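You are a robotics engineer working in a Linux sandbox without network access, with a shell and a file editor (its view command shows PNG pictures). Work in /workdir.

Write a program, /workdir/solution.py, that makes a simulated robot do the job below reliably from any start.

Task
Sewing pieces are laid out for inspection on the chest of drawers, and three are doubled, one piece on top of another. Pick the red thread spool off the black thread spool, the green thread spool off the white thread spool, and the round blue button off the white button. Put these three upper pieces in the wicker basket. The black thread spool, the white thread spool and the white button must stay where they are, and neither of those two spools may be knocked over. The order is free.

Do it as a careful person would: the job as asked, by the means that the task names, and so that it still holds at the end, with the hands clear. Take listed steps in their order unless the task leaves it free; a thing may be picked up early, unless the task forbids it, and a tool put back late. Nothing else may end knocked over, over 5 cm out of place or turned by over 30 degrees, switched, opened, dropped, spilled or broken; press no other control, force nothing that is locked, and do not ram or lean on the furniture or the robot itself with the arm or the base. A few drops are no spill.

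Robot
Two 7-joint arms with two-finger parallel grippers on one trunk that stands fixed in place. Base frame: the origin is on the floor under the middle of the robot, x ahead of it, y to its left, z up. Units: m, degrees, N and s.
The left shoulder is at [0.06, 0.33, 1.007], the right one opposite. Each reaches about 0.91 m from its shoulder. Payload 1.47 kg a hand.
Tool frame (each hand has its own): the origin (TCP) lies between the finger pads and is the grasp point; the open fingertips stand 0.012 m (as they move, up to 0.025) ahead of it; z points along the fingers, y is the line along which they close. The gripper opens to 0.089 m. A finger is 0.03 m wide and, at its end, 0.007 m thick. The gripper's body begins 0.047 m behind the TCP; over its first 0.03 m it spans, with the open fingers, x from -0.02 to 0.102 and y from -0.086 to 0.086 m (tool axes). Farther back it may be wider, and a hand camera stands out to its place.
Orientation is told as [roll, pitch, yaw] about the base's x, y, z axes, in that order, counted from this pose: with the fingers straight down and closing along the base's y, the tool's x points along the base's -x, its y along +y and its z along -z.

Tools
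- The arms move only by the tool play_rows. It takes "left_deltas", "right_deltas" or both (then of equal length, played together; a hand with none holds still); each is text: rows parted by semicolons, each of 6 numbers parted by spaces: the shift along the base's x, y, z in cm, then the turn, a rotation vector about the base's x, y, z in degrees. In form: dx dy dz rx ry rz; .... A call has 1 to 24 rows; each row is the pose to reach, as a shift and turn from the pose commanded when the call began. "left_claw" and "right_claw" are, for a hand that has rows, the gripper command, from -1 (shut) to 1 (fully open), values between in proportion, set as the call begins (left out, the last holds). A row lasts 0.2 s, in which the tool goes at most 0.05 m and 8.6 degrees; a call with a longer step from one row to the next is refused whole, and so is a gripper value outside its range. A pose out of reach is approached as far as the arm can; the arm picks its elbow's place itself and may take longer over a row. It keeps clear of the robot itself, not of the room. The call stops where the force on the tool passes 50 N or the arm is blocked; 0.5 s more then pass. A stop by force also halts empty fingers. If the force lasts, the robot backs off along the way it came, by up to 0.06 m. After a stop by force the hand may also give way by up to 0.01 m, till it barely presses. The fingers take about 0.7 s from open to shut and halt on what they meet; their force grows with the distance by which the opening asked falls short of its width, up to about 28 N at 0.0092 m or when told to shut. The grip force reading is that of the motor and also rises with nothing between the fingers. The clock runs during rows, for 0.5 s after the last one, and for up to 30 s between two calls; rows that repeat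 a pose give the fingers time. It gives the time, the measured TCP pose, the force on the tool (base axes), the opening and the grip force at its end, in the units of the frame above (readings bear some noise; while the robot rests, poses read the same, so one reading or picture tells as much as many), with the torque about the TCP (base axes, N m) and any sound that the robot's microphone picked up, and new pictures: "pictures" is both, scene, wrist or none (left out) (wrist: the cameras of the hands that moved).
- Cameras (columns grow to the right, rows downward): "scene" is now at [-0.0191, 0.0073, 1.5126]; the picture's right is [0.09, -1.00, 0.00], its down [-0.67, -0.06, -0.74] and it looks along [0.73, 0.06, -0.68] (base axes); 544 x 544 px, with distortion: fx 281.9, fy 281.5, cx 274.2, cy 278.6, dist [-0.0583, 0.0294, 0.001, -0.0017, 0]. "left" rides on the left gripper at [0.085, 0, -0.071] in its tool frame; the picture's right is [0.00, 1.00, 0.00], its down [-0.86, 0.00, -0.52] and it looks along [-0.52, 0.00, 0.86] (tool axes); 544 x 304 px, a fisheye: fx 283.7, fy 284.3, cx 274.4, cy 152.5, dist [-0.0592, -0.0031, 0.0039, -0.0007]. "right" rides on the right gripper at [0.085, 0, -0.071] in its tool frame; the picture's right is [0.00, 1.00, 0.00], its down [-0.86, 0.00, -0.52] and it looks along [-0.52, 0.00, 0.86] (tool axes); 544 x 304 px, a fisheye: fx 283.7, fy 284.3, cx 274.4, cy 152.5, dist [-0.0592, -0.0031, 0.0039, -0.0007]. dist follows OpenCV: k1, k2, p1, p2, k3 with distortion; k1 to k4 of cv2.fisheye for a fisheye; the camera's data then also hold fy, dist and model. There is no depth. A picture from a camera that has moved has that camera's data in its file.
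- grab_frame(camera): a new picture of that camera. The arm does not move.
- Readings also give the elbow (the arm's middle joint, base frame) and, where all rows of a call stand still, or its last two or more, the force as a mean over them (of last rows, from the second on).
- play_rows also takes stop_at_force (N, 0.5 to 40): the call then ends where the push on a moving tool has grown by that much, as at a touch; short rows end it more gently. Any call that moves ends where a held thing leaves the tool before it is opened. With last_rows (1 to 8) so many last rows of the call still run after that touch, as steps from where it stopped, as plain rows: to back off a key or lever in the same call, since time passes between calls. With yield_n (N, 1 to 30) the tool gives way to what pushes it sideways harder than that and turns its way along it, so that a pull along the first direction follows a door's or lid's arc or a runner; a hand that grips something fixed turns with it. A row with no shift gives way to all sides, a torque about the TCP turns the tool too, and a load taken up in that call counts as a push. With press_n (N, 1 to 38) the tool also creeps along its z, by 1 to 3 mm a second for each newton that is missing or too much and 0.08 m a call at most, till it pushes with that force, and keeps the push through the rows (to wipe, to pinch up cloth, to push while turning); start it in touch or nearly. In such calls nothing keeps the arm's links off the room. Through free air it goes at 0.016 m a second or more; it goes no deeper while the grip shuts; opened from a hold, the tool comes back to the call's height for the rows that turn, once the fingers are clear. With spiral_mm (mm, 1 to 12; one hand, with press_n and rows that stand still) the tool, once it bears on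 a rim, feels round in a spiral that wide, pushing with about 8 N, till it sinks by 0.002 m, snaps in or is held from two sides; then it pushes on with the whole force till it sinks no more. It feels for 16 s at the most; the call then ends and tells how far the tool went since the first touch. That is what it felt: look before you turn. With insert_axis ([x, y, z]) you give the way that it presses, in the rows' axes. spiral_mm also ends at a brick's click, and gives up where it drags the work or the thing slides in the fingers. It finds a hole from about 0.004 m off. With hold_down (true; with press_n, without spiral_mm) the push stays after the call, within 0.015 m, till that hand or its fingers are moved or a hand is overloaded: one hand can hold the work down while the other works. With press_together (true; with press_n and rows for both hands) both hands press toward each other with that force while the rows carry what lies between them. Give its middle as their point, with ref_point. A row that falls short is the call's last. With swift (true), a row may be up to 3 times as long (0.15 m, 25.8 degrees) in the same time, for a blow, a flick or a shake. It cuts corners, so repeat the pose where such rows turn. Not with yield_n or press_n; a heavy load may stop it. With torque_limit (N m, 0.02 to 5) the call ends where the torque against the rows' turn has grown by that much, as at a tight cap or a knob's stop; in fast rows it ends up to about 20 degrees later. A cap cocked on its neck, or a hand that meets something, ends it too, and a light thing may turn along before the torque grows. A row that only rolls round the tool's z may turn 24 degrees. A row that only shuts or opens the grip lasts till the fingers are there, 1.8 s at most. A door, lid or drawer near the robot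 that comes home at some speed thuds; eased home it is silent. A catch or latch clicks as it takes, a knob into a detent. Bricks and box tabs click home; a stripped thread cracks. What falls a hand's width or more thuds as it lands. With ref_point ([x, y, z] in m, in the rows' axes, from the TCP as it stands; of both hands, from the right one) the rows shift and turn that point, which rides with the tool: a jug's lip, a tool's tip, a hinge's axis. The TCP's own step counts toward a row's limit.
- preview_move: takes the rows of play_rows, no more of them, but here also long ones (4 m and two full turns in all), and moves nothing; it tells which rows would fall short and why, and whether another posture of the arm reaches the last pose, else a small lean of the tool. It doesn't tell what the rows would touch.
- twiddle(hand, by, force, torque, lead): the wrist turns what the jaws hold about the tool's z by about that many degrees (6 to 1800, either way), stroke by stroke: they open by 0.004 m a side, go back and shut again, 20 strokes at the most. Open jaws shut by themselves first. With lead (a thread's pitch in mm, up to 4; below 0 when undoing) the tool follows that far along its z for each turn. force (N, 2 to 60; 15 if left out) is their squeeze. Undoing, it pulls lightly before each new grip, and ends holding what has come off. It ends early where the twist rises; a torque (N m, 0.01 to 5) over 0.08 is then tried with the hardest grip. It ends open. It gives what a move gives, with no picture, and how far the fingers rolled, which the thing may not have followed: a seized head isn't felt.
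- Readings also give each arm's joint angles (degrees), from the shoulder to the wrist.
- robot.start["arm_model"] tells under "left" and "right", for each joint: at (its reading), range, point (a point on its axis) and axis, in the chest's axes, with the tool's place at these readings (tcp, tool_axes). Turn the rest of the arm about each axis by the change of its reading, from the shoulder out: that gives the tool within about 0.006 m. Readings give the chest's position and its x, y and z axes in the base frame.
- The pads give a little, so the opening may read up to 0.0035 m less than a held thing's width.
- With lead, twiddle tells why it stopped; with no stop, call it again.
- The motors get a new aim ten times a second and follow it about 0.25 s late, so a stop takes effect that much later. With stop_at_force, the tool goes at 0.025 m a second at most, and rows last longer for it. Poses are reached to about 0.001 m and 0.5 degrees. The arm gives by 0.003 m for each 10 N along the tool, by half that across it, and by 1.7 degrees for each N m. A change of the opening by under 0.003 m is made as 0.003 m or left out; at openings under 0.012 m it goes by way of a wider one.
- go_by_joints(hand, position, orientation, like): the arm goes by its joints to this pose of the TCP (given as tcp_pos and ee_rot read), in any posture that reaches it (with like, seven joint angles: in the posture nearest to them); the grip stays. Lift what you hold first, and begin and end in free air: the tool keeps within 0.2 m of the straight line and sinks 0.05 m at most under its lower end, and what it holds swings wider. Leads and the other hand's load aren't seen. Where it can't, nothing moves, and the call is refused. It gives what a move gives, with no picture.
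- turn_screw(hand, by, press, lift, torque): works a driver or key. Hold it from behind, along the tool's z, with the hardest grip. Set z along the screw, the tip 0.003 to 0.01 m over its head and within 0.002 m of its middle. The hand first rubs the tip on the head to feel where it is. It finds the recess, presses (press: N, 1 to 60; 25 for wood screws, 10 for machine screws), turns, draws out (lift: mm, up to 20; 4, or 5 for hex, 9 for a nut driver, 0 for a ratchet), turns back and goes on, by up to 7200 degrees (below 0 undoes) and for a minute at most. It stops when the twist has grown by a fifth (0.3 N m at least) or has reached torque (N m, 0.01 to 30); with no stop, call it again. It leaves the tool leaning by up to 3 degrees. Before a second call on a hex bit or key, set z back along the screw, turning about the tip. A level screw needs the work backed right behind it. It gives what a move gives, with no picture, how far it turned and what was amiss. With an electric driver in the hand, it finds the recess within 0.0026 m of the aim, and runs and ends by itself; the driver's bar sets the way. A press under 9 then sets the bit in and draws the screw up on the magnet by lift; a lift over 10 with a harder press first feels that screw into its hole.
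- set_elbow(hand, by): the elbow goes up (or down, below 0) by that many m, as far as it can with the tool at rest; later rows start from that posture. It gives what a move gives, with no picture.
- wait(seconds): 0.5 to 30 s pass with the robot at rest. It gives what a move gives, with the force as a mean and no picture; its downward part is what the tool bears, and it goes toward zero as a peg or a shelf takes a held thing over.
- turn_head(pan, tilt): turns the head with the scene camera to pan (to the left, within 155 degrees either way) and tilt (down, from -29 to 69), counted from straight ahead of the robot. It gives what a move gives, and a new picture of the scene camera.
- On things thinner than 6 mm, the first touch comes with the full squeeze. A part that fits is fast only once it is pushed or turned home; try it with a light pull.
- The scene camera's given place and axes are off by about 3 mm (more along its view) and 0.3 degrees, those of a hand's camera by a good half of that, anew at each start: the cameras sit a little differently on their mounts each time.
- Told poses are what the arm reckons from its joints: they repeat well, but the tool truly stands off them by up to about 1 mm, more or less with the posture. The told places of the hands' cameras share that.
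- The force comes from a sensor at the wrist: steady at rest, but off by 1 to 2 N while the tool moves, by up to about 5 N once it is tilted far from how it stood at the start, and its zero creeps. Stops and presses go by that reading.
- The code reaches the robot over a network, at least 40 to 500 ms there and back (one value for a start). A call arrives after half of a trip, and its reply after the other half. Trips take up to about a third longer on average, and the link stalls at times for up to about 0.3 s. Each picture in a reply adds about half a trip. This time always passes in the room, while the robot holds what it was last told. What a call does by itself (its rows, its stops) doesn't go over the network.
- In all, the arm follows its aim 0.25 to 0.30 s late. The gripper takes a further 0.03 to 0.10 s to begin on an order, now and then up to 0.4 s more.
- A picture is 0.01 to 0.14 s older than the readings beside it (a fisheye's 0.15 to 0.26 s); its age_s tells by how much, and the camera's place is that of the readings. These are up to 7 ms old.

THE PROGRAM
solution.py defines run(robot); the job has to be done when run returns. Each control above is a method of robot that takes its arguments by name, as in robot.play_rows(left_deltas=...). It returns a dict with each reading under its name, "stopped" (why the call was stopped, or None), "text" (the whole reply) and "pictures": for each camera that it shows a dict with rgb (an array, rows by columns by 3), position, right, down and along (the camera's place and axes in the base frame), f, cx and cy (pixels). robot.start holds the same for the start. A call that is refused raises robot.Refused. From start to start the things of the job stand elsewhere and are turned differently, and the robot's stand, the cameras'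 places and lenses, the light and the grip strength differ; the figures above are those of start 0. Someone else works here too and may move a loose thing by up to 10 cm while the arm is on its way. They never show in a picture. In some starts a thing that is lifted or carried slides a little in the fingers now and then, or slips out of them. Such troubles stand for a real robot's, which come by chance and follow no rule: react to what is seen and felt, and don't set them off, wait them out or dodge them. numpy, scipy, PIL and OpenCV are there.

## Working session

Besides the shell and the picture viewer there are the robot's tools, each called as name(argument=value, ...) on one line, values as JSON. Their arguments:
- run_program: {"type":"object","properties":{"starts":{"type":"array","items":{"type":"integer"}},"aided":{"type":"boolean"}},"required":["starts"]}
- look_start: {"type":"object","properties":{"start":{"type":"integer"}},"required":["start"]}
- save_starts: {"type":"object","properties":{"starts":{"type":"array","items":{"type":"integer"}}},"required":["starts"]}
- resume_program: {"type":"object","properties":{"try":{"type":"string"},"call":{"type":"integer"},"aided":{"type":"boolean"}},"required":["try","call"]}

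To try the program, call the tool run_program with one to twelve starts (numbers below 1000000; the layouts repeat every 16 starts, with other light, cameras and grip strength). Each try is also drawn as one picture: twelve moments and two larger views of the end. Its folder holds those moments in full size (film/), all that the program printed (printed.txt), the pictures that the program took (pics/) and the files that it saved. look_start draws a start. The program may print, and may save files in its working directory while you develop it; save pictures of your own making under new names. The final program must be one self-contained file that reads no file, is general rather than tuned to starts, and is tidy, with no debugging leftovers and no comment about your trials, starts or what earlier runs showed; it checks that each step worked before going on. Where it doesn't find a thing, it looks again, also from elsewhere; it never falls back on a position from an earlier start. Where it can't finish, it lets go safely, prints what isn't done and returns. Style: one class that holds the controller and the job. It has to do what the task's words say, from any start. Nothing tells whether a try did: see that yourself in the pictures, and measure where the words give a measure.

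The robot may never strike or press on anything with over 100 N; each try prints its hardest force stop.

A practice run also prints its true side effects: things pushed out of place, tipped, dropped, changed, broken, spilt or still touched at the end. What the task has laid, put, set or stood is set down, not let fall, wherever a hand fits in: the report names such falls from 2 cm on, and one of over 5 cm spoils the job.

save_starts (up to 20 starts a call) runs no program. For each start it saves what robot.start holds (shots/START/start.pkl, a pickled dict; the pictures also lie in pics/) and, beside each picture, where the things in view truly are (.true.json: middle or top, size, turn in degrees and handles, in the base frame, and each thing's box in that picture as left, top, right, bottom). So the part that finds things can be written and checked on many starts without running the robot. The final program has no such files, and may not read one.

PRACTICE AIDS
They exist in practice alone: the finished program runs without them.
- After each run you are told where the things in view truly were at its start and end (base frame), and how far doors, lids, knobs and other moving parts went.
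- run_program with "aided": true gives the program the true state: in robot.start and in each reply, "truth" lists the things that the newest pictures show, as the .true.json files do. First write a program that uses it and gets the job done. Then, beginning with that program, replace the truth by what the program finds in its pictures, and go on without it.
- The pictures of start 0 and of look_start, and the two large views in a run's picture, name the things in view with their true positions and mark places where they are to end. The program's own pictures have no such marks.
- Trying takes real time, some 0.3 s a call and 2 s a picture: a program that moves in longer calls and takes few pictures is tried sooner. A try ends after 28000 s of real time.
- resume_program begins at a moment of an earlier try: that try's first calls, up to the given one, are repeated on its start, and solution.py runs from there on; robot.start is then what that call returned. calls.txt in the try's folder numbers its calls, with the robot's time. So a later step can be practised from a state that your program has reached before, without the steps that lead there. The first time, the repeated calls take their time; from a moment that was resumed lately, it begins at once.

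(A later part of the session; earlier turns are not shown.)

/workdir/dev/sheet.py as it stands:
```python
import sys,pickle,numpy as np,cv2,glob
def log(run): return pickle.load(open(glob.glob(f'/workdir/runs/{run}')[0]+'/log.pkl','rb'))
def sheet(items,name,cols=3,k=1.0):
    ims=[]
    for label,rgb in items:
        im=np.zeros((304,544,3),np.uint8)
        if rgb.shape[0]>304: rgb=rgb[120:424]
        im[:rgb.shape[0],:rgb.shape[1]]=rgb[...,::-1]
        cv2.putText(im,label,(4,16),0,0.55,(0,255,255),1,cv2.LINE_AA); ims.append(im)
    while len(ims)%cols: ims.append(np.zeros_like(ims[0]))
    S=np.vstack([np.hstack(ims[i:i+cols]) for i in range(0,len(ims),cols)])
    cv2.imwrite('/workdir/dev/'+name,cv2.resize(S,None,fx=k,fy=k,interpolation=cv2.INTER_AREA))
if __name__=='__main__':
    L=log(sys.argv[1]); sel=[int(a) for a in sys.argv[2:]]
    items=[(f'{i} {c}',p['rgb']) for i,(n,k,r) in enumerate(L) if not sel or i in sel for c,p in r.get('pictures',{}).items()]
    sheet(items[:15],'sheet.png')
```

```bash
cd /workdir/dev; cat job.py | sed -n 330,640p
```

```text
            return self.shifted(pose, up=SPOOL_HEIGHT / 2 - 0.005)
        width, sin, cos = self.width(piece, pose), np.sin(np.radians(tilt)), np.cos(np.radians(tilt))
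        if piece["turn"] is not None:
            pose[2] = TOP + 0.002 + self.finger_depth(tilt, width)
            return self.shifted(pose, back=(pose[2] - piece["middle"][2]) * sin / cos)
        # The fingertips' edge passes the button's middle at about the level of its underside.
        edge = piece["middle"][2] - BUTTON_HEIGHT / 2 + 0.0002
        lowest = TOP + (0.0004 if piece["stacked"] else -0.0002)
        to_corner = min(max(edge - lowest, 0.0009) / sin, FINGER_HALF_WIDTH)
        pose[2] = max(edge - to_corner * sin, lowest) + self.finger_depth(tilt, width)
        return self.shifted(pose, back=self.finger_reach(width) * sin - (FINGER_HALF_WIDTH - to_corner) * cos)

    def withdrawn(self, grasp, rise):
        """The grasp drawn up by so much, roughly along the fingers."""
        return self.shifted(grasp, back=rise * np.tan(np.radians(min(grasp[4], 28))), up=rise)

    def hover(self, hand, grasp):
        """The pose from which the hand looks down on a piece and goes for it; tilted further if the arm needs that."""
        pose = self.withdrawn(grasp, TRAVEL_LEVEL - grasp[2])
        while self.spare_reach(hand, pose) < 0.02 and pose[4] < grasp[4] + 20:
            pose[4] += 2
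        return pose

    def plan_grasp(self, piece):
        """The hand and pose, if any, that take the piece with the most room and can also bring it into the basket."""
        obstacles = self.obstacles(without=piece)
        if piece["colour"] == "blue":
            tilts, liked, leeway = (2, 4, 6, 8, 12, 16, 20, 25, 30, 35), 2, 4 if piece["stacked"] else 1.5
        else:
            tilts, liked, leeway = range(15, 56, 5), 35 if piece["turn"] is None else 20, 10
        best = np.inf, None, None
        for hand in PARK:
            bearing = self.bearing(hand, piece["middle"])
            options = []
            for turn, tilt in itertools.product(np.arange(-90, 91, 10), tilts):
                askew = 0 if piece["turn"] is None else abs((bearing + turn - piece["turn"] + 45) % 90 - 45)
                grasp = self.grasp_pose(piece, bearing + turn, tilt)
                hover = self.hover(hand, grasp)
                spare = min(self.spare_reach(hand, grasp), self.spare_reach(hand, hover))
                if spare > 0 and askew < 20:
                    again = sum(abs((grasp[3] - heading + 90) % 180 - 90) < 15 for heading in self.missed[piece["colour"]])
                    cost = self.strain(spare, turn) + abs(tilt - liked) / leeway + (askew / 7) ** 2 + 6 * again
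                    way = [grasp, *np.linspace(self.shifted(grasp, up=0.015), hover, 5)]
                    options.append((cost, way, self.opening(piece, grasp)))
            cost, grasp = self.best_option(options, obstacles)
            if grasp is not None:
                cost += self.plan_drop(hand, piece, grasp)[0] + (2 if hand == "right" else 0)
                dbg("   ", hand, round(cost, 2), grasp.round(3))
                if cost < best[0]:
                    best = cost, hand, grasp
        return best[1:]

    def plan_drop(self, hand, piece, grasp, blocked=()):
        """The cost and the pose of the best place to set the piece down in the basket."""
        obstacles, width = self.obstacles(without=piece), self.width(piece, grasp)
        held = (self.rims(piece) - grasp[:3]) @ self.tool_axes(grasp)
        taken = [place[:2] for colour, place in self.places.items() if colour in self.stored] + list(blocked)
        upright = piece["colour"] != "blue" and piece["turn"] is None
        options = []
        for along, across in itertools.product((-0.06, -0.045, -0.025, 0, 0.025, 0.045, 0.06), (-0.03, 0, 0.03)):
            spot = self.from_basket(self.basket, np.array([along, across]))
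            if any(np.hypot(*(spot - other)) < 0.035 for other in taken):
                continue
            if piece["colour"] == "blue":
                spot_cost = np.hypot(along, across) / 0.05
            else:
                near, middle = (np.hypot(*(point - self.shoulders[hand][:2])) for point in (spot, self.basket[:2]))
                spot_cost = abs(abs(along) - 0.05) / 0.04 + (0.06 + middle - near) / 0.08
            for turn, tilt in itertools.product((-70, -50, -30, -15, 0, 15, 30, 50, 70), (10, 15, 20, 25, 30, 35, 42, 50)):
                pose = np.array([0, 0, 0, self.bearing(hand, spot) + turn, tilt], float)
                hanging = held @ self.tool_axes(pose).T
                pose[:2] = spot - hanging.mean(axis=0)[:2]
                pose[2] = PEG_LEVEL + max(-hanging[:, 2].min(), self.finger_depth(tilt, width))
                over = self.at_level(pose, TRAVEL_LEVEL)
                spare = self.spare_reach(hand, over)
                if spare > 0:
                    lean = (grasp[4] - tilt) / (12 if upright else 25)
                    options.append((spot_cost + self.strain(spare, turn) + lean ** 2, np.linspace(pose, over, 4), width + 0.014))
        return self.best_option(options, obstacles)

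    def best_option(self, options, obstacles):
        """Takes options as (cost, poses on the way, opening); gives the least cost with crowding, and its first pose."""
        best = np.inf, None
        for cost, way, opening in sorted(options, key=lambda option: option[0]):
            if cost >= best[0]:
                break
            crowding = 0
            for pose in way:
                if cost + crowding < best[0]:
                    crowding = max(crowding, self.crowding(self.room(pose, opening, obstacles)))
            if cost + crowding < best[0]:
                best = cost + crowding, way[0]
        return best

    def plan_way(self, start, goal, opening):
        """A pose to go by, so that the hand has room and its load does not pass over a spool."""
        obstacles = self.obstacles()
        spools = [top for top in self.spool_tops() if self.load and not self.over_basket(top)
                  and np.hypot(*(top - self.load["middle"])[:2]) > SPOOL_RADIUS]
        options = []
        for share, back in [(1, 0), *itertools.product((0.25, 0.5), (0.03, 0.06, 0.09))]:
            via = start + share * (goal - start) - [back, 0, 0, 0, 0]
            poses = np.vstack([np.linspace(start, via, 9), np.linspace(via, goal, 9)])
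            room = min(self.room(pose, opening, obstacles) for pose in poses)
            aside = min([np.hypot(*(poses[:, :2] - top[:2]).T).min() for top in spools], default=1)
            cost = (max(0.015 - room, 0) / 0.003) ** 2 + (max(0.045 - aside, 0) / 0.01) ** 2 + back / 0.04
            if not back or via[0] > CHEST_X[0] + 0.08:
                options.append((cost, via))
        return min(options, key=lambda option: option[0])[1]

    @staticmethod
    def crowding(room):
        return (max(0.022 - room, 0) / 0.005) ** 2 if room > 0.003 else np.inf

    @staticmethod
    def strain(spare, turn):
        return (max(0.025 - spare, 0) / 0.015) ** 2 + (turn / 30) ** 2

    def spool_tops(self, without=None):
        tops = [place + [0, 0, SPOOL_HEIGHT / 2] for colour, place in self.places.items() if colour not in (without, "blue")]
        return tops + [face for colour, face in self.uncovered.items() if colour != "blue"]

    def obstacles(self, without=None):
        """Points on the basket's walls, the shelf, the clutter and the pieces, save one piece and what is under it."""
        things = [self.clutter]
        things += [self.circle(SPOOL_RADIUS + 0.002) + [*top[:2], level]
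                   for top in self.spool_tops() for level in np.arange(top[2], TOP, -0.01)]
        if "blue" in self.uncovered:
            things.append(self.circle(BUTTON_RADIUS / 3) + self.uncovered["blue"])
        things = np.vstack(things)
        if without:
            own = without["radius"] + 0.008 if without["turn"] is None else without["height"] * 0.7
            things = things[np.hypot(*(things - without["middle"])[:, :2].T) > own]
        walls = [self.basket_outline(self.basket, share, inset) for share in np.linspace(0.1, 1, 10) for inset in (0, 0.012)]
        shelf = list(itertools.product((SHELF_FRONT, SHELF_FRONT + 0.04), np.arange(*CHEST_Y, 0.02), [SHELF_UNDERSIDE]))
        return np.vstack([things, *walls, shelf])

    def hand_boxes(self, opening):
        """One half of the hand as boxes (least and greatest corner) in its tool frame."""
        half, tip = opening / 2, self.finger_reach(opening)
        return np.array([
            [(-0.015, half, tip - 0.015), (0.015, half + 0.007, tip)],  # fingertip
            [(-0.016, half, tip - 0.040), (0.016, half + 0.014, tip - 0.015)],  # finger
            [(-0.018, half, tip - 0.056), (0.018, half + 0.025, tip - 0.040)],  # knuckle
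            [(-0.020, 0, tip - 0.066), (0.020, half + 0.040, tip - 0.056)],  # linkage
            [(-0.020, 0, tip - 0.100), (0.020, half + 0.052, tip - 0.066)],  # linkage
            [(-0.038, 0, -0.160), (0.038, 0.054, -0.062)],  # body
            [(-0.060, 0, -0.125), (-0.030, 0.020, -0.078)],  # box on its back
            [(0.030, 0, -0.125), (0.110, 0.020, -0.047)],  # camera
            [(-0.045, 0, -0.290), (0.045, 0.060, -0.150)],  # wrist
            [(-0.120, 0, -0.295), (0, 0.070, -0.200)],  # end of the forearm
            [(-0.015, 0, -0.035), (0.015, half, 0.020)],  # between the fingers
        ])

    def room(self, pose, opening, obstacles):
        """The least distance between the hand and the obstacles, up to a few centimetres."""
        boxes = self.hand_boxes(opening)
        local = (obstacles - pose[:3]) @ self.tool_axes(pose)
        local[:, 1] = np.abs(local[:, 1])
        local = local[np.all((local > boxes.min(axis=(0, 1)) - 0.03) & (local < boxes.max(axis=(0, 1)) + 0.03), axis=1)]
        gaps = np.maximum(np.maximum(boxes[:, :1] - local, local - boxes[:, 1:]), 0)
        return np.sqrt((gaps ** 2).sum(axis=2).min(initial=0.03 ** 2))

    def spare_reach(self, hand, pose):
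        along = self.tool_axes(pose)[:, 2]
        arm = pose[:3] - WRIST_LENGTH * along - self.shoulders[hand]
        across = np.sqrt(arm @ arm - (arm @ along) ** 2)
        return ARM_LENGTH - np.hypot(arm @ along, across - WRIST_OFFSET)

    def bearing(self, hand, point):
        x, y = point[:2] - self.shoulders[hand][:2]
        return np.degrees(np.arctan2(y, x))

    @staticmethod
    def finger_reach(opening):
        """How far the fingertips stand ahead of the TCP: they swing on 5 cm links."""
        return np.sqrt(0.05 ** 2 - (opening / 2 - 0.01) ** 2) - 0.0249

    def finger_depth(self, tilt, opening):
        """How far the fingers' lowest corner lies under the TCP."""
        tilt = np.radians(tilt)
        return self.finger_reach(opening) * np.cos(tilt) + FINGER_HALF_WIDTH * np.sin(tilt)

    @staticmethod
    def shifted(pose, back=0.0, up=0.0):
        heading = np.radians(pose[3])
        return pose + [-back * np.cos(heading), -back * np.sin(heading), up, 0, 0]

    @staticmethod
    def at_level(pose, level):
        return np.array([*pose[:2], level, *pose[3:]])

    @staticmethod
    def tool_axes(pose):
        (cos, level), (sin, lean) = np.cos(np.radians(pose[3:])), np.sin(np.radians(pose[3:]))
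        return np.array([[cos * level, sin, cos * lean], [sin * level, -cos, sin * lean], [lean, 0, -level]])

    # ------------------------------------------------------------------ pictures

    def develop(self, camera, reply):
        """Makes a view of a picture: log colour ratios, balanced by the chest's wood, and where the hands hide things."""
        view = dict(reply["pictures"][camera], camera=camera)
        logs = np.log(cv2.GaussianBlur(view["rgb"].astype(np.float32), (0, 0), 0.7) + 6)
        red, blue = logs[..., 0] - logs[..., 1], logs[..., 2] - logs[..., 1]
        if camera not in self.cast:
            grid = np.array(list(itertools.product(np.arange(*CHEST_X, 0.01), np.arange(*CHEST_Y, 0.01), [TOP])))
            reds, blues = self.sample(view, red, grid), self.sample(view, blue, grid)
            wood = (reds > 0.35) & (reds + blues > 0.15)
            self.cast[camera] = (np.median(reds[wood]) - 0.59, np.median(blues[wood]) + 0.24) if wood.sum() > 200 else (0, 0)
        hidden = np.zeros(red.shape, np.uint8)
        for hand in PARK:
            boxes = self.hand_boxes(self.state[hand + "_gripper_width"])[:4 if hand == camera else -1]
            for box, side in itertools.product(boxes, (1, -1)):
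                corners = np.array(list(itertools.product(*box.T))) * [1, side, 1]
                corners = self.state[hand + "_tcp_pos"] + corners @ self.measured_axes(hand).T
                if np.all((corners - view["position"]) @ view["along"] > 0.01):
                    cv2.fillConvexPoly(hidden, self.silhouette(view, corners), 1)
        return dict(view, logs=logs, red=red - self.cast[camera][0], blue=blue - self.cast[camera][1], hidden=hidden > 0)

    @staticmethod
    def lens(view):
        matrix = np.array([[view["f"], 0, view["cx"]], [0, view["fy"], view["cy"]], [0, 0, 1.0]])
        return matrix, np.array(view["dist"], float), np.array([view["right"], view["down"], view["along"]], float)

    def project(self, view, points):
        matrix, distortion, axes = self.lens(view)
        local = (np.reshape(points, (-1, 1, 3)) - view["position"]) @ axes.T
        local[..., 2] = np.maximum(local[..., 2], 1e-3)
        model = cv2.fisheye if view["model"] == "fisheye" else cv2
        pixels = model.projectPoints(local, np.zeros(3), np.zeros(3), matrix, distortion)[0]
        return pixels.reshape(np.shape(points)[:-1] + (2,))

    def ray(self, view, pixel):
        matrix, distortion, axes = self.lens(view)
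        model = cv2.fisheye if view["model"] == "fisheye" else cv2
        direction = np.append(model.undistortPoints(np.array([[pixel]], float), matrix, distortion), 1) @ axes
        return direction / np.linalg.norm(direction)

    @staticmethod
    def at_height(origin, direction, level):
        return origin + direction * (level - origin[2]) / min(direction[2], -1e-6)

    def sample(self, view, image, points):
        """What an image that belongs to a view shows at these points of the room; 0 outside the picture."""
        pixels = self.project(view, points).astype(np.float32).reshape(len(points), -1, 2)
        values = cv2.remap(image.astype(np.float32), pixels, None, cv2.INTER_LINEAR)
        return values.reshape(points.shape[:-1] + image.shape[2:])

    def silhouette(self, view, points):
        return cv2.convexHull(np.round(self.project(view, points)).astype(np.int32))

    @staticmethod
    def level_grid(centre, cells, cell):
        steps = np.arange(-cells, cells + 1) * cell
        return centre + np.dstack([*np.meshgrid(steps, steps, indexing="ij"), np.zeros((len(steps),) * 2)])

    @staticmethod
    def mask(view, colour):
        red, blue = view["red"], view["blue"]
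        if colour == "wood":
            return (red > 0.36) & (red < 0.85) & (red + blue > 0.12)
        if colour == "red":
            return red > 0.95
        if colour == "green":
            return (red < -0.12) & (blue < -0.25)
        if colour == "bluish":  # what is left of blue in a shadow
            return (blue > 0.025) & ~view["hidden"]
        return (blue - red > 0.25) & (blue > 0.12)

    # ------------------------------------------------------------------ finding the pieces

    def sightings(self, view, colour):
        """The patches of a colour in a view, as (camera position, direction, solid angle)."""
        mask = self.mask(view, colour).astype(np.uint8)
        mask = cv2.morphologyEx(mask, cv2.MORPH_CLOSE, np.ones((3, 3), np.uint8))
        _, _, stats, centres = cv2.connectedComponentsWithStats(mask)
        return [(np.array(view["position"]), self.ray(view, centre), area / view["f"] ** 2)
                for area, centre in zip(stats[1:, cv2.CC_STAT_AREA], centres[1:]) if area >= 8]

    @staticmethod
    def meeting_point(sightings):
        projectors = [np.eye(3) - np.outer(direction, direction) for _, direction, _ in sightings]
        return np.linalg.solve(sum(projectors), sum(p @ s[0] for p, s in zip(projectors, sightings)))

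    def find_on_chest(self, colour):
        """Where patches of the piece's colour and size in two or more views meet over the chest, or None."""
        if colour == "blue":
            levels, largest, wanted = (TOP - 0.004, TOP + 0.014), 650e-6, 170e-6
        else:
            levels, largest, wanted = (TOP + 0.008, TOP + 2 * SPOOL_HEIGHT), 1500e-6, 330e-6
        seen = [self.sightings(view, colour) for view in self.views]

        def match(point, sighting):
            origin, direction, angle = sighting
            distance = (point - origin) @ direction
            miss, area = np.linalg.norm(point - origin - distance * direction), angle * distance ** 2
            return (miss, area) if miss < 0.008 + 0.005 * distance and wanted / 4 < area < largest else None

        best = 0, None
        for first, second in itertools.combinations(seen, 2):
            for pair in itertools.product(first, second):
                if abs(pair[0][1] @ pair[1][1]) > np.cos(np.radians(12)):
                    continue
                point = self.meeting_point(pair)
                if not (self.over_chest(point) and all(match(point, sighting) for sighting in pair)):
                    continue
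                support = [sighting for view in seen for sighting in view if match(point, sighting)]
                misses, areas = np.array([match(point, sighting) for sighting in support]).T
                point = self.meeting_point(support)
                score = np.sum(1 - misses / 0.02)
                if levels[0] < point[2] < levels[1] and areas.max() > wanted and score > best[0]:
```

```bash
cd /workdir/dev; cat job.py | sed -n 640,920p
```

```text
                if levels[0] < point[2] < levels[1] and areas.max() > wanted and score > best[0]:
                    best = score, point
        return best[1]

    def find_in_basket(self, colour):
        """Where the largest patch of the piece's colour lies that is seen down through the basket's mouth, or None."""
        level, least = (PEG_LEVEL, 40e-6) if colour == "blue" else (PEG_LEVEL + 0.018, 120e-6)
        best = least, None
        for view in self.views:
            for origin, direction, angle in self.sightings(view, colour):
                place = self.at_height(origin, direction, level)
                area = angle * np.sum((place - origin) ** 2)
                if direction[2] < -0.55 and area > best[0] and self.over_basket(self.at_height(origin, direction, RIM_LEVEL)):
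                    best = area, place
        return best[1]

    @staticmethod
    def over_chest(point):
        return CHEST_X[0] < point[0] < CHEST_X[1] and CHEST_Y[0] < point[1] < CHEST_Y[1]

    def is_bare(self, face):
        """Whether a view shows the chest's wood where this face of a piece should be."""
        return any(self.sample(view, self.mask(view, "wood") & ~view["hidden"], face + self.circle(0.006)).mean() > 0.7
                   for view in self.views)

    def closest_view(self, point):
        return min(self.views[-2:][::-1], key=lambda view: np.linalg.norm(point - view["position"]))

    def aim(self, piece, grasp, span):
        """Measures the piece in a close view and returns the grasp moved onto it."""
        turn = piece["turn"]
        if not (self.measure_standing(piece, span) if turn is None else self.measure_lying(piece)):
            raise RuntimeError(f"the {UPPER[piece['colour']]} is not where it was seen")
        change = 0 if turn is None else (piece["turn"] - turn + 90) % 180 - 90
        if abs(change) > 20:
            raise RuntimeError(f"the {UPPER[piece['colour']]} has rolled")
        return self.grasp_pose(piece, grasp[3] + change, grasp[4])

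    def measure_standing(self, piece, span):
        """Measures an upright spool or the button, which may have come to stand on its edge; tells whether it is there."""
        if self.measure_upright(piece, span):
            return True
        points = self.patch(piece, "bluish") if piece["colour"] == "blue" and not piece["stacked"] else []
        dbg("    on edge area", len(points))
        if not 50 < len(points) < 450:
            return False
        piece["middle"] = self.at_level(points.mean(axis=0), piece["middle"][2])
        dbg("    on edge", piece["middle"].round(4))
        return True

    def measure_upright(self, piece, span):
        """Moves the piece's middle under the best level circle of its size nearby; tells whether there is one."""
        cell, radius, face = 0.0005, piece["radius"], piece["middle"] + [0, 0, piece["height"] / 2]
        view, shifts, cells = self.closest_view(face), int(span / cell), int((span + radius + 0.003) / cell)
        grid = self.level_grid(face, cells, cell)
        logs, bluish = self.sample(view, view["logs"], grid), self.sample(view, self.mask(view, "bluish"), grid)

        def window(patch, offset):
            row, column = cells - shifts + np.round(offset[:2] / cell).astype(int)
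            return patch[row:row + 2 * shifts + 1, column:column + 2 * shifts + 1]

        contrasts = [np.linalg.norm(window(logs, way * (radius - 0.001)) - window(logs, way * (radius + 0.001)), axis=2)
                     for way in self.circle(1, 48)]
        score = np.tanh(np.array(contrasts) / 0.6).mean(axis=0)
        if piece["colour"] == "blue":
            score *= np.mean([window(bluish, offset) for offset in self.circle(0.007)], axis=0) > 0.4
        dbg("    aim score", round(float(score.max()), 2))
        if score.max() < 0.35:
            return False
        piece["middle"] = piece["middle"] + [*(np.array(np.unravel_index(score.argmax(), score.shape)) - shifts) * cell, 0]
        dbg("    aim", self.state["time"], piece["middle"].round(4))
        return True

    def patch(self, piece, colour):
        """The largest patch of a colour near the piece, as points 1 mm apart at the level of its axis if it lies."""
        middle = self.at_level(piece["middle"], TOP + piece["radius"])
        view, grid = self.closest_view(middle), self.level_grid(middle, 40, 0.001)
        coloured = (self.sample(view, self.mask(view, colour), grid) > 0.5).astype(np.uint8)
        _, labels = cv2.connectedComponents(cv2.morphologyEx(coloured, cv2.MORPH_CLOSE, np.ones((7, 7), np.uint8)))
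        return grid[labels == np.bincount(labels[labels > 0], minlength=2)[1:].argmax() + 1]

    def measure_lying(self, piece):
        """Takes the middle and turn of a spool whose thread shows from above; tells whether it does."""
        points = self.patch(piece, piece["colour"])
        dbg("    lying area", len(points))
        if len(points) < 450:
            return False
        x, y = np.linalg.eigh(np.cov(points[:, :2].T))[1][:, 1]
        piece.update(middle=points.mean(axis=0), turn=np.degrees(np.arctan2(y, x)))
        dbg("    lying", piece["middle"].round(4), round(piece["turn"], 1))
        return True

    # ------------------------------------------------------------------ finding the basket and the clutter

    @staticmethod
    def from_basket(basket, local):
        cos, sin = np.cos(np.radians(basket[2])), np.sin(np.radians(basket[2]))
        return basket[:2] + local @ np.array([[cos, sin], [-sin, cos]])

    def to_basket(self, point):
        return self.from_basket(np.array([0, 0, -self.basket[2]]), point[:2] - self.basket[:2])

    def basket_outline(self, basket, share=1.0, inset=0.0):
        """Points round the basket's wall, at a share of its height."""
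        half = np.array(BASKET_BASE) + share * np.subtract(BASKET_RIM, BASKET_BASE) - inset
        circle = self.circle(1, 96)[:, :2]
        local = half * circle / (circle ** 10).sum(axis=1, keepdims=True) ** 0.1
        return np.c_[self.from_basket(basket, local), np.full(len(local), TOP + share * (RIM_LEVEL - TOP))]

    def basket_shift(self, basket):
        """How far the ends of a basket in this pose lie from where they were."""
        turn = (basket[2] - self.basket[2] + 90) % 180 - 90
        return np.hypot(np.linalg.norm(basket[:2] - self.basket[:2]), np.radians(turn) * BASKET_RIM[0])

    def over_basket(self, point):
        mouth = self.basket_outline(self.basket, inset=0.010)[:, :2].astype(np.float32)
        return cv2.pointPolygonTest(mouth, (float(point[0]), float(point[1])), False) > 0

    def basket_mask(self, view, basket, margin=0.0):
        shell = [self.basket_outline(basket, share, inset - margin)[::2] for share, inset in ((0, 0), (0.92, 0), (1, 0.005))]
        inside = np.zeros(view["red"].shape, np.uint8)
        return cv2.fillConvexPoly(inside, self.silhouette(view, np.vstack(shell)), 1) > 0

    @staticmethod
    def wicker(view):
        """+1 where a view shows rough, straw-coloured stuff, -1 where something else, 0 behind the hands."""
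        light = view["logs"].mean(axis=2)
        rough = cv2.GaussianBlur(np.abs(light - cv2.GaussianBlur(light, (0, 0), 2.5)), (0, 0), 3) > 0.035
        straw = (cv2.GaussianBlur(view["blue"], (0, 0), 1.2) < -0.33) & (view["red"] > 0.05) & (view["red"] < 0.42)
        disc = cv2.getStructuringElement(cv2.MORPH_ELLIPSE, (9, 9))
        mask = cv2.morphologyEx((straw & rough).astype(np.uint8), cv2.MORPH_CLOSE, disc)
        return np.where(view["hidden"], 0, cv2.morphologyEx(mask, cv2.MORPH_OPEN, disc).astype(np.int8) * 2 - 1)

    def find_basket(self, views, otherwise=None):
        """The basket's pose whose silhouette covers the wicker in the views best, if it does so well."""
        maps = [self.wicker(view) for view in views]
        scales = [((view["position"][2] - RIM_LEVEL) / view["along"][2] / view["f"]) ** 2 for view in views]

        def covered(basket):
            """The wicker's and the other things' area within the silhouettes, in square metres."""
            shown = [signs[self.basket_mask(view, basket)] for view, signs in zip(views, maps)]
            return np.dot(scales, [[np.count_nonzero(signs > 0), np.count_nonzero(signs < 0)] for signs in shown])

        def misfit(basket):
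            return covered(basket) @ [-1, 1]

        seeds = [] if self.basket is None else [self.basket]
        for view, signs in zip(views, maps):
            _, _, stats, centres = cv2.connectedComponentsWithStats((signs > 0).astype(np.uint8))
            for centre in centres[1:][stats[1:, cv2.CC_STAT_AREA] > 800]:
                point = self.at_height(np.array(view["position"]), self.ray(view, centre), TOP + 0.05)
                if self.over_chest(point):
                    seeds += [np.array([*point[:2], turn]) for turn in range(0, 180, 30)]
        fits = [minimize(misfit, seed, method="Nelder-Mead", options=dict(
            initial_simplex=seed + np.vstack([np.zeros(3), np.diag([0.02, 0.02, 12])]), maxfev=90))
            for seed in sorted(seeds, key=misfit)[:3]]
        if not fits:
            return otherwise
        basket = min(fits, key=lambda fit: fit.fun).x
        wicker, other = covered(basket)
        dbg("    basket", basket.round(4), round(wicker, 4), round(other / (wicker + 1e-9), 3))
        return basket if wicker > 0.011 and other < 0.3 * wicker else otherwise

    def find_clutter(self, views):
        """Points on the columns that rise from the chest as far as no view shows its wood through them."""
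        axes = np.arange(*CHEST_X, 0.008), np.arange(*CHEST_Y, 0.008), TOP + np.arange(0.004, 0.23, 0.012)
        grid = np.stack(np.meshgrid(*axes, indexing="ij"), axis=-1)
        wood, other = 0, 0
        for view in views:
            shown = ~(view["hidden"] | self.basket_mask(view, self.basket, margin=0.01))
            wood = wood + (self.sample(view, self.mask(view, "wood") & shown, grid) > 0.5)
            other = other + (self.sample(view, ~self.mask(view, "wood") & shown, grid[:, :, 0]) > 0.5)
        bare = np.flatnonzero((wood[..., 0] >= 2).sum(axis=0) > 10)
        on_chest = np.isin(np.arange(len(axes[1])), np.arange(bare.min(initial=999) + 1, bare.max(initial=0)))
        solid = np.logical_and.accumulate(wood == 0, axis=2) & ((other >= 2) & on_chest)[..., None]
        solid[..., 0] &= solid[..., 1]
        return grid[solid & ~binary_erosion(solid)]

    # ------------------------------------------------------------------ moving

    def measured_axes(self, hand):
        return Rotation.from_euler("xyz", self.state[hand + "_ee_rot"], degrees=True).as_matrix() @ FINGERS_DOWN

    def pose(self, hand):
        """The measured pose; the heading counts from the side through which the wrist can turn."""
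        axes = self.measured_axes(hand)
        heading = np.arctan2(axes[0, 1], -axes[1, 1])
        tilt = np.arctan2(axes[0, 2] * np.cos(heading) + axes[1, 2] * np.sin(heading), -axes[2, 2])
        least = -240 if hand == "left" else -120
        return np.array([*self.state[hand + "_tcp_pos"], (np.degrees(heading) - least) % 360 + least, np.degrees(tilt)])

    def note(self, reply):
        self.state = reply
        self.views += [self.develop(camera, reply) for camera in reply["pictures"]]

    def play(self, goals, step=0.04, opening=None, pictures=None, touch=None):
        """Moves the hands straight to their goal poses; returns why they were stopped, or None."""
        while True:
            ways = {hand: np.array(goal) - self.pose(hand) for hand, goal in goals.items()}
            needed = int(np.ceil(max(max(np.linalg.norm(way[:3]) / step, np.linalg.norm(way[3:]) / 7, 1)
                                     for way in ways.values())))
            count = min(needed, 22)
            arguments = {} if touch is None else {"stop_at_force": touch}
            for hand, way in ways.items():
                start, axes = self.pose(hand), self.measured_axes(hand)
                rows = []
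                for share in np.arange(1, count + 1) / needed:
                    turn = Rotation.from_matrix(self.tool_axes(start + share * way) @ axes.T).as_rotvec(degrees=True)
                    rows.append(" ".join(f"{value:.3f}" for value in (*(100 * share * way[:3]), *turn)))
                arguments[hand + "_deltas"] = ";".join(rows + rows[-1:] * (2 if pictures else 1))
            for hand, width in (opening or {}).items():
                arguments[hand + "_claw"] = self.claw(width)
            if pictures and count == needed:
                arguments["pictures"] = pictures
            self.note(self.robot.play_rows(**arguments))
            stuck = all(np.linalg.norm(goals[hand][:3] - self.pose(hand)[:3]) > np.linalg.norm(way[:3]) - step
                        for hand, way in ways.items())
            if self.state["stopped"] or count == needed or stuck:
                return self.state["stopped"]

    def move_hands(self, goals, **options):
        stopped = self.play(goals, **options)
        if stopped:
            raise RuntimeError(stopped)
        for hand, goal in goals.items():
            error = np.abs(self.pose(hand) - goal)
            if error[:3].max() > 0.004 or error[3:].max() > 3:
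                raise RuntimeError(f"the {hand} hand did not get to where it was sent")

    def move(self, hand, goal, **options):
        self.move_hands({hand: goal}, **options)

    def travel(self, hand, goal, opening):
        """Takes one hand across the chest, and a picture with each hand when it is there."""
        step, opening_order = (0.03, None) if self.load else (0.04, {hand: opening})
        via = self.plan_way(self.pose(hand), goal, opening)
        if not np.allclose(via, goal):
            dbg("    via", via.round(3))
            self.move(hand, via, step=step, opening=opening_order)
        self.move_hands({**PARK, hand: goal}, step=step, opening=opening_order, pictures="wrist")
        self.entries[hand] = goal

    def lower(self, hand, goal, pictures=None):
        """Moves the hand down to a pose, ready to stop at anything in its way."""
        self.move(hand, goal, step=0.005, touch=4.0, pictures=pictures)

    def touch_down(self, hand, goal, force, step=0.0015):
        """Moves the hand gently toward a pose; tells whether it was stopped before."""
        return self.play({hand: goal}, step=step, touch=force) is not None

    @staticmethod
    def claw(opening):
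        return float(np.clip(2 * opening / FULL_OPENING - 1, -1, 1))

    def grip(self, hand, opening):
        self.views = []
        rows = ";".join(["0 0 0 0 0 0"] * 4)
        self.note(self.robot.play_rows(**{hand + "_deltas": rows, hand + "_claw": self.claw(opening)}))

    def unfold(self):
        """Takes the hands apart, halfway round to their working posture, and turns the head to the chest."""
        self.play({"left": (0.38, 0.30, 1.24, -100, 0), "right": (0.38, -0.34, 1.24, 100, 0)})
        self.robot.turn_head(pan=0, tilt=38)


def run(robot):
    SewingJob(robot).run()
```

```bash
cd /workdir/dev; cat brief.sh; cat calls.py; cat ../runs/028_start53/printed.txt; cat ../runs/028_start53/debug.txt | grep -v "^    " ; cat ../runs/028_start51/debug.txt | grep -v "^    "
```

```text
#!/bin/bash
for d in ../runs/$1_start*; do echo "=== $d"; grep -v "    basket\|aim score\|        call\|lying area" $d/debug.txt | sed 's/array(//g; s/  */ /g' | grep -v "^ aim\|^ left\|^ right" | cut -c1-${2:-150}; done
import sys,numpy as np
from sheet import log
L=log(sys.argv[1]); a,b=int(sys.argv[2]),int(sys.argv[3]); hand=sys.argv[4] if len(sys.argv)>4 else 'left'; name=sys.argv[5] if len(sys.argv)>5 else 'button'
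for i in range(a,min(b+1,len(L))):
    n,k,r=L[i]
    if hand+'_tcp_pos' not in r: print(i,n); continue
    T=r.get('truth',[]); T=T['things'] if isinstance(T,dict) else T
    tcp=np.array(r[hand+'_tcp_pos'])
    near=[t['centre'] for t in T if t['name']==name and np.hypot(*(np.array(t['centre'])-tcp)[:2])<0.09]
    print(i,r['time'],r[hand+'_tcp_pos'],r[hand+'_ee_rot'],'w',r[hand+'_gripper_width'],r[hand+'_grasp_force'],'F',r[hand+'_contact_force'],'STOP' if r['stopped'] else '',r.get('heard',''),near)
Setback: forced drop
Setback: the left hand did not get to where it was sent
Setback: the left hand did not get to where it was sent
Done: all three upper pieces are in the basket.
survey 8.5 [  0.689   0.167 151.126] {'green': array([ 0.6874, -0.1241,  1.0102]), 'blue': array([ 0.5695, -0.0438,  0.9577]), 'red': array([ 0.6878, -0.0245,  1.0106])} set()
pick blue left [  0.569  -0.043   0.979 -36.268   2.   ] True None
touch -0.0
gripped 0.022 [-0.2, 0.2, -0.1] [-0.      0.0001  0.0001 -0.0284  0.2   ]
drop [ 0.662  0.176  0.996 36.071 15.   ] [  0.689   0.167 151.126]
set down -0.0001
survey 46.2 [  0.688   0.168 150.1  ] {'green': array([ 0.6897, -0.1237,  1.0083]), 'blue': array([0.6665, 0.1787, 0.968 ]), 'red': array([ 0.6907, -0.0233,  1.0081])} {'blue'}
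pick red left [  0.691  -0.023   1.031 -19.26   35.   ] True None
gripped 0.0273 [-1.2, 2.5, 1.0] [-0.0006  0.0006  0.     -0.225  -0.1983]
drop [ 0.712  0.157  1.008 34.959 25.   ] [  0.688   0.168 150.1  ]
set down -0.0011
survey 78.3 [  0.688   0.168 150.231] {'green': array([ 0.6881, -0.1237,  1.0098]), 'blue': array([0.6697, 0.1723, 0.968 ]), 'red': array([0.7036, 0.1523, 0.986 ])} {'blue', 'red'}
pick green left [  0.688  -0.124   1.031 -35.845  35.   ] True None
gripped 0.0273 [-1.0, 2.0, 1.0] [ 0.0002  0.0002 -0.0002  0.1166 -0.1994]
FORCED DROP of carry 2 at [0.6549, -0.0841, 1.0882]
  STOP call 35 forced drop None
Setback: forced drop
survey 112.2 [  0.689   0.168 149.511] {'green': array([ 0.6872, -0.124 ,  1.0093]), 'blue': array([0.6683, 0.1724, 0.968 ]), 'red': array([0.7028, 0.1526, 0.986 ])} {'blue', 'red'}
pick green left [  0.687  -0.124   1.031 -35.898  35.   ] True None
Setback: the left hand did not get to where it was sent
survey 124.1 [  0.689   0.167 149.56 ] {'green': array([ 0.6874, -0.124 ,  1.0097]), 'blue': array([0.6691, 0.1722, 0.968 ]), 'red': array([0.7037, 0.1516, 0.986 ])} {'blue', 'red'}
pick green left [  0.687  -0.124   1.031 -55.892  35.   ] True None
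Setback: the left hand did not get to where it was sent
survey 136.2 [  0.688   0.168 150.7  ] {'green': array([ 0.6876, -0.1243,  1.0094]), 'blue': array([0.6689, 0.1717, 0.968 ]), 'red': array([0.7044, 0.1512, 0.986 ])} {'blue', 'red'}
pick green left [  0.688  -0.124   1.031 -15.898  35.   ] True None
gripped 0.0273 [-1.4, 3.1, 0.7] [ 0.0006 -0.     -0.0001 -0.1296  0.0006]
drop [  0.641   0.195   1.008 -27.964  15.   ] [  0.688   0.168 150.7  ]
set down -0.0025
survey 168.8 [  0.688   0.168 150.163] {'green': array([0.6137, 0.2061, 0.986 ]), 'blue': array([0.6663, 0.1735, 0.968 ]), 'red': array([0.7034, 0.1513, 0.986 ])} {'green', 'blue', 'red'}
Done: all three upper pieces are in the basket.
survey 8.4 [  0.709   0.101 147.17 ] {'red': array([ 0.649 , -0.1326,  1.013 ]), 'blue': array([ 0.5306, -0.1519,  0.9606]), 'green': array([ 0.6468, -0.232 ,  1.0138])} set()
pick blue left [  0.53   -0.151   0.979 -55.67    4.   ] True None
touch -0.0008
gripped 0.0217 [0.5, -0.2, 0.3] [-0.0001 -0.0002  0.0002  0.0702  0.    ]
drop [ 0.683  0.111  0.996 31.045 15.   ] [  0.709   0.101 147.17 ]
set down -0.0007
survey 47.9 [  0.709   0.101 147.227] {'red': array([ 0.6517, -0.1328,  1.0106]), 'blue': array([0.6882, 0.1122, 0.968 ]), 'green': array([ 0.6472, -0.2323,  1.0135])} {'blue'}
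pick red left [  0.652  -0.133   1.031 -38.026  35.   ] True None
gripped 0.0274 [0.7, -0.8, 0.0] [-0.0002 -0.0002  0.0004 -0.1173 -0.2999]
drop [  0.663   0.13    1.008 -33.216  15.   ] [  0.709   0.101 147.227]
set down -0.0005
survey 79.9 [  0.709   0.1   147.268] {'red': array([0.6455, 0.1411, 0.986 ]), 'blue': array([0.6874, 0.1118, 0.968 ]), 'green': array([ 0.647 , -0.2323,  1.0137])} {'red', 'blue'}
pick green left [  0.647  -0.232   1.031 -43.761  40.   ] True None
gripped 0.0274 [0.7, -1.0, -0.5] [0.     0.0001 0.0002 0.4614 0.    ]
FORCED DROP of carry 2 at [0.6175, -0.1848, 1.0879]
  STOP call 35 forced drop None
Setback: forced drop
survey 114.5 [  0.709   0.101 147.786] {'red': array([0.6448, 0.1409, 0.986 ]), 'green': array([ 0.6466, -0.2326,  1.0136])} {'red', 'blue'}
pick green left [  0.647  -0.233   1.031 -43.794  40.   ] True None
gripped 0.0274 [0.9, -1.4, -0.7] [ 0.0002 -0.0005 -0.0001 -0.1976 -0.2994]
drop [ 0.695  0.114  1.008 -3.921 15.   ] [  0.709   0.101 147.786]
set down 0.0024
survey 148.7 [  0.711   0.101 148.273] {'red': array([0.6454, 0.1405, 0.986 ]), 'blue': array([0.6925, 0.11  , 0.968 ]), 'green': array([0.6774, 0.1149, 0.986 ])} {'red', 'blue', 'green'}
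Done: all three upper pieces are in the basket.
```

```bash
cd /workdir/dev; cat harness.py force_drop.py; cat sheet.py
```

```text
import pickle as _pickle
_dbg=open('debug.txt','w')
def dbg(*a): print(*a,file=_dbg,flush=True)
_print=print
def print(*a,**k):
    _print(*a,**k)
    if 'file' not in k: _print(*a,file=_dbg,flush=True)
np.set_printoptions(suppress=True,linewidth=200)
class _Logged:
    def __init__(s, robot): s._r=robot; s.log=[('start',{},dict(robot.start))]; s.start=robot.start; s.Refused=robot.Refused
    def __getattr__(s,name):
        f=getattr(s._r,name)
        def g(**kw):
            rep=f(**kw); s.log.append((name,kw,{k:v for k,v in rep.items()}))
            if rep.get('stopped') and 'changed by as much' not in rep['stopped']: dbg('  STOP call',len(s.log)-1,rep['stopped'],rep.get('heard'))
            if rep.get('pictures'): dbg('        call',len(s.log)-1,list(rep['pictures']))
            return rep
        return g
def run(robot):
    r=_Logged(robot)
    try: SewingJob(r).run()
    finally: _pickle.dump(r.log,open('log.pkl','wb'))


class _Dropper:
    """Test only: lets one chosen piece fall during its carry."""
    def __init__(s, robot, targets):
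        s._r=robot; s.start=robot.start; s.Refused=robot.Refused; s.last=robot.start; s.claw={}; s.carry=0; s.was=False; s.done=False
        s.rng=np.random.default_rng(int(robot.start['pictures']['scene']['rgb'].sum())+SEED); s.target=s.rng.choice(targets); s.share=s.rng.uniform(0.0,SHARE)
    def __getattr__(s,name): return getattr(s._r,name)
    def play_rows(s,**kw):
        held=[h for h in PARK if s.last[h+'_grasp_force']>10]
        for h in PARK:
            if h+'_claw' in kw: s.claw[h]=kw[h+'_claw']
        if held and not s.done and held[0]+'_deltas' in kw:
            h=held[0]; rows=np.array([r.split() for r in kw[h+'_deltas'].split(';')],float)
            if np.hypot(*rows[-1,:2])>6:
                if s.carry==s.target:
                    s.done=True; n=max(1,int(round(s.share*(len(rows)-2))))
                    text=lambda R:';'.join(' '.join(f'{v:.3f}' for v in r) for r in R)
                    r=s._r.play_rows(**{h+'_deltas':text(rows[:n])}); dbg('FORCED DROP of carry',s.target,'at',r[h+'_tcp_pos'])
                    s._r.play_rows(**{h+'_deltas':text(rows[:1]),h+'_claw':s.claw[h]+0.5})
                    s.last=dict(s._r.play_rows(**{h+'_deltas':'0 0 0 0 0 0;0 0 0 0 0 0',h+'_claw':s.claw[h]}),stopped='forced drop')
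                    return s.last
                s.counted=True
        s.last=s._r.play_rows(**kw)
        now=any(s.last[h+'_grasp_force']>10 for h in PARK)
        if held and not now and s.last[held[0]+'_tcp_pos'][2]>0.985: s.carry+=1
        return s.last
def run(robot):
    r=_Logged(_Dropper(robot,TARGETS))
    try: SewingJob(r).run()
    finally: _pickle.dump(r.log,open('log.pkl','wb'))
import sys,pickle,numpy as np,cv2,glob
def log(run): return pickle.load(open(glob.glob(f'/workdir/runs/{run}')[0]+'/log.pkl','rb'))
def sheet(items,name,cols=3,k=1.0):
    ims=[]
    for label,rgb in items:
        im=np.zeros((304,544,3),np.uint8)
        if rgb.shape[0]>304: rgb=rgb[120:424]
        im[:rgb.shape[0],:rgb.shape[1]]=rgb[...,::-1]
        cv2.putText(im,label,(4,16),0,0.55,(0,255,255),1,cv2.LINE_AA); ims.append(im)
    while len(ims)%cols: ims.append(np.zeros_like(ims[0]))
    S=np.vstack([np.hstack(ims[i:i+cols]) for i in range(0,len(ims),cols)])
    cv2.imwrite('/workdir/dev/'+name,cv2.resize(S,None,fx=k,fy=k,interpolation=cv2.INTER_AREA))
if __name__=='__main__':
    L=log(sys.argv[1]); sel=[int(a) for a in sys.argv[2:]]
    items=[(f'{i} {c}',p['rgb']) for i,(n,k,r) in enumerate(L) if not sel or i in sel for c,p in r.get('pictures',{}).items()]
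    sheet(items[:15],'sheet.png')
```

```bash
cd /workdir/dev; python3 calls.py 028_start53 28 50 left "thread spool" | cut -c1-250; echo; python3 calls.py 028_start51 28 40 left "thread spool" | cut -c1-250; cat ../runs/028_start53/calls.txt | sed -n 28,52p | cut -c1-250
```

```text
28 78.3 [0.4597, 0.3296, 1.2199] [0.6, 67.9, 145.6] w 0.0887 0.0 F [-2.4, 4.2, 1.8]   []
29 83.5 [0.6631, -0.1056, 1.0882] [-0.3, 34.9, 144.0] w 0.0499 0.0 F [-1.1, 2.2, 0.6]   [[0.69, -0.123, 1.014], [0.69, -0.024, 0.971], [0.69, -0.123, 0.971]]
30 87.6 [0.6925, -0.1269, 1.0311] [0.2, 35.2, 144.3] w 0.0499 0.0 F [-0.9, 2.1, 0.8]   [[0.69, -0.123, 1.014], [0.69, -0.123, 0.971]]
31 88.7 [0.6926, -0.1266, 1.0307] [-0.3, 34.8, 144.1] w 0.0499 0.0 F [-0.9, 2.2, 1.1]   [[0.69, -0.123, 1.014], [0.69, -0.123, 0.971]]
32 90.3 [0.6923, -0.127, 1.0308] [-0.3, 34.8, 144.1] w 0.0273 24.3 F [-1.0, 2.0, 1.0]   [[0.69, -0.124, 1.015], [0.69, -0.123, 0.971]]
33 92.0 [0.6925, -0.1272, 1.0467] [0.2, 35.1, 143.8] w 0.0273 22.8 F [-0.8, 1.9, 0.6]   [[0.69, -0.124, 1.03], [0.69, -0.123, 0.971]]
34 93.6 [0.6672, -0.1098, 1.0878] [0.2, 35.1, 144.4] w 0.0273 23.6 F [-1.0, 2.3, 0.8]   [[0.664, -0.107, 1.072], [0.69, -0.024, 0.971], [0.69, -0.123, 0.971]]
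35 97.1 [0.6429, -0.0582, 1.0876] [-0.2, 31.4, 147.8] w 0.0273 23.8 F [-1.2, 2.0, 0.7] STOP  [[0.639, -0.055, 1.072], [0.69, -0.024, 0.971], [0.69, -0.123, 0.971]]
36 98.6 [0.6675, -0.1103, 1.0883] [-0.3, 35.1, 144.4] w 0.0273 24.0 F [-0.9, 2.3, 0.4]   [[0.665, -0.107, 1.072], [0.69, -0.024, 0.971], [0.69, -0.123, 0.971]]
37 101.7 [0.6918, -0.1268, 1.0463] [0.2, 35.2, 144.2] w 0.0273 23.8 F [-0.9, 2.5, 0.5]   [[0.689, -0.124, 1.03], [0.69, -0.123, 0.971]]
38 104.9 [0.6921, -0.127, 1.0307] [-0.2, 34.8, 143.9] w 0.0273 23.7 F [-1.2, 2.2, 1.6] STOP  [[0.689, -0.124, 1.015], [0.69, -0.123, 0.972]]
39 106.5 [0.692, -0.127, 1.0307] [-0.2, 34.8, 143.9] w 0.0409 0.1 F [-0.9, 2.2, 0.7]   [[0.689, -0.124, 1.014], [0.69, -0.123, 0.971]]
40 108.2 [0.6674, -0.1094, 1.088] [0.2, 35.3, 144.2] w 0.0409 0.1 F [-1.2, 2.2, 0.7]   [[0.689, -0.124, 1.014], [0.69, -0.024, 0.971], [0.69, -0.123, 0.971]]
41 112.2 [0.4603, 0.3298, 1.2199] [-0.5, 67.9, 144.6] w 0.0887 0.0 F [-2.6, 4.7, 1.7]   []
42 117.4 [0.6633, -0.1063, 1.0876] [0.1, 34.9, 144.1] w 0.0499 0.0 F [-0.9, 2.3, 0.6]   [[0.689, -0.124, 1.014], [0.69, -0.024, 0.971], [0.69, -0.123, 0.971]]
43 119.3 [0.6725, -0.1102, 1.0713] [0.1, 34.9, 144.5] w 0.0499 0.1 F [-1.2, 2.2, 0.6]   [[0.689, -0.124, 1.014], [0.69, -0.024, 0.971], [0.69, -0.123, 0.971]]
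44 120.4 [0.6619, -0.107, 1.0878] [-0.3, 35.3, 143.8] w 0.0499 0.0 F [-1.0, 2.4, 0.6]   [[0.689, -0.124, 1.014], [0.69, -0.024, 0.971], [0.69, -0.123, 0.971]]
45 124.1 [0.4598, 0.3305, 1.2206] [0.2, 67.9, 145.2] w 0.0887 0.1 F [-2.4, 4.4, 1.5]   []
46 128.8 [0.6705, -0.0985, 1.088] [0.1, 35.0, 124.3] w 0.0499 0.0 F [-0.2, 1.6, 0.3]   [[0.689, -0.124, 1.014], [0.69, -0.024, 0.971], [0.69, -0.123, 0.971]]
47 131.3 [0.6816, -0.1124, 1.0581] [0.1, 35.0, 124.3] w 0.0499 0.0 F [-0.4, 1.5, 0.4]   [[0.689, -0.124, 1.014], [0.69, -0.024, 0.971], [0.69, -0.123, 0.971]]
48 132.6 [0.6699, -0.0994, 1.0881] [0.1, 35.0, 124.3] w 0.0499 0.0 F [-0.6, 1.7, 0.1]   [[0.689, -0.124, 1.014], [0.69, -0.024, 0.971], [0.69, -0.123, 0.971]]
49 136.2 [0.4605, 0.3302, 1.2201] [-0.8, 68.2, 144.4] w 0.0887 0.1 F [-2.5, 4.7, 1.5]   []
50 141.8 [0.6589, -0.1159, 1.0884] [0.5, 35.0, 164.0] w 0.0499 0.1 F [-1.5, 3.1, 1.0]   [[0.689, -0.124, 1.014], [0.69, -0.123, 0.971]]

28 79.9 [0.4596, 0.3297, 1.2197] [-0.1, 68.2, 145.2] w 0.0889 0.1 F [0.3, -1.3, -1.1]   []
29 85.2 [0.6251, -0.2109, 1.088] [0.2, 39.9, 135.9] w 0.0502 0.2 F [1.0, -1.0, -0.4]   [[0.652, -0.23, 1.014], [0.652, -0.13, 0.971], [0.652, -0.23, 0.971]]
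30 89.4 [0.6523, -0.231, 1.0313] [0.0, 40.0, 136.1] w 0.0502 0.1 F [0.4, -0.9, -0.2]   [[0.652, -0.23, 1.014], [0.652, -0.23, 0.971]]
31 90.5 [0.6509, -0.2306, 1.031] [0.0, 40.0, 136.7] w 0.0502 0.0 F [0.4, -1.1, -0.6]   [[0.652, -0.23, 1.014], [0.652, -0.23, 0.971]]
32 92.4 [0.651, -0.2307, 1.0312] [0.0, 40.0, 136.7] w 0.0274 27.3 F [0.7, -1.0, -0.5]   [[0.652, -0.23, 1.015], [0.652, -0.23, 0.971]]
33 93.8 [0.6507, -0.2313, 1.0459] [0.0, 40.0, 136.1] w 0.0274 28.2 F [0.8, -0.9, -1.0]   [[0.651, -0.231, 1.029], [0.652, -0.23, 0.971]]
34 95.5 [0.6293, -0.2091, 1.088] [0.0, 40.0, 136.2] w 0.0274 27.9 F [0.7, -1.0, -0.6]   [[0.63, -0.209, 1.071], [0.652, -0.13, 0.971], [0.652, -0.23, 0.971]]
35 99.3 [0.6063, -0.1604, 1.0878] [-0.1, 37.5, 137.7] w 0.0274 27.5 F [0.6, -1.1, -1.0] STOP  [[0.606, -0.16, 1.071], [0.652, -0.13, 0.971], [0.652, -0.23, 0.971]]
36 100.8 [0.6289, -0.2097, 1.0881] [0.0, 40.1, 136.1] w 0.0274 27.3 F [0.4, -1.3, -0.4]   [[0.63, -0.21, 1.072], [0.652, -0.13, 0.971], [0.652, -0.23, 0.971]]
37 104.0 [0.6518, -0.2308, 1.046] [0.0, 40.1, 136.1] w 0.0274 27.4 F [0.0, -1.0, -0.7]   [[0.652, -0.231, 1.029], [0.652, -0.23, 0.971]]
38 107.2 [0.6507, -0.2309, 1.0312] [0.0, 40.1, 136.6] w 0.0274 27.2 F [0.4, -1.0, -0.1] STOP  [[0.651, -0.231, 1.015], [0.652, -0.23, 0.971]]
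39 108.8 [0.6508, -0.2309, 1.0312] [0.0, 40.1, 136.6] w 0.0407 0.1 F [0.4, -1.0, -0.5]   [[0.652, -0.231, 1.014], [0.652, -0.23, 0.971]]
40 110.5 [0.6292, -0.21, 1.0882] [0.0, 40.1, 136.1] w 0.0407 0.1 F [0.5, -1.0, -0.3]   [[0.652, -0.231, 1.014], [0.652, -0.13, 0.971], [0.652, -0.23, 0.971]]
28 78.3 s play_rows
29 83.5 s play_rows
30 87.6 s play_rows
31 88.7 s play_rows
32 90.3 s play_rows
33 92.0 s play_rows
34 93.6 s play_rows
35 95.1 s play_rows
36 96.1 s play_rows
37 97.1 s play_rows
38 98.6 s play_rows
39 101.7 s play_rows
40 104.9 s play_rows
41 106.5 s play_rows
42 108.2 s play_rows
43 112.2 s play_rows
44 117.4 s play_rows
45 119.3 s play_rows
46 120.4 s play_rows
47 124.1 s play_rows
48 128.8 s play_rows
49 131.3 s play_rows
50 132.6 s play_rows
51 136.2 s play_rows
52 141.8 s play_rows
```

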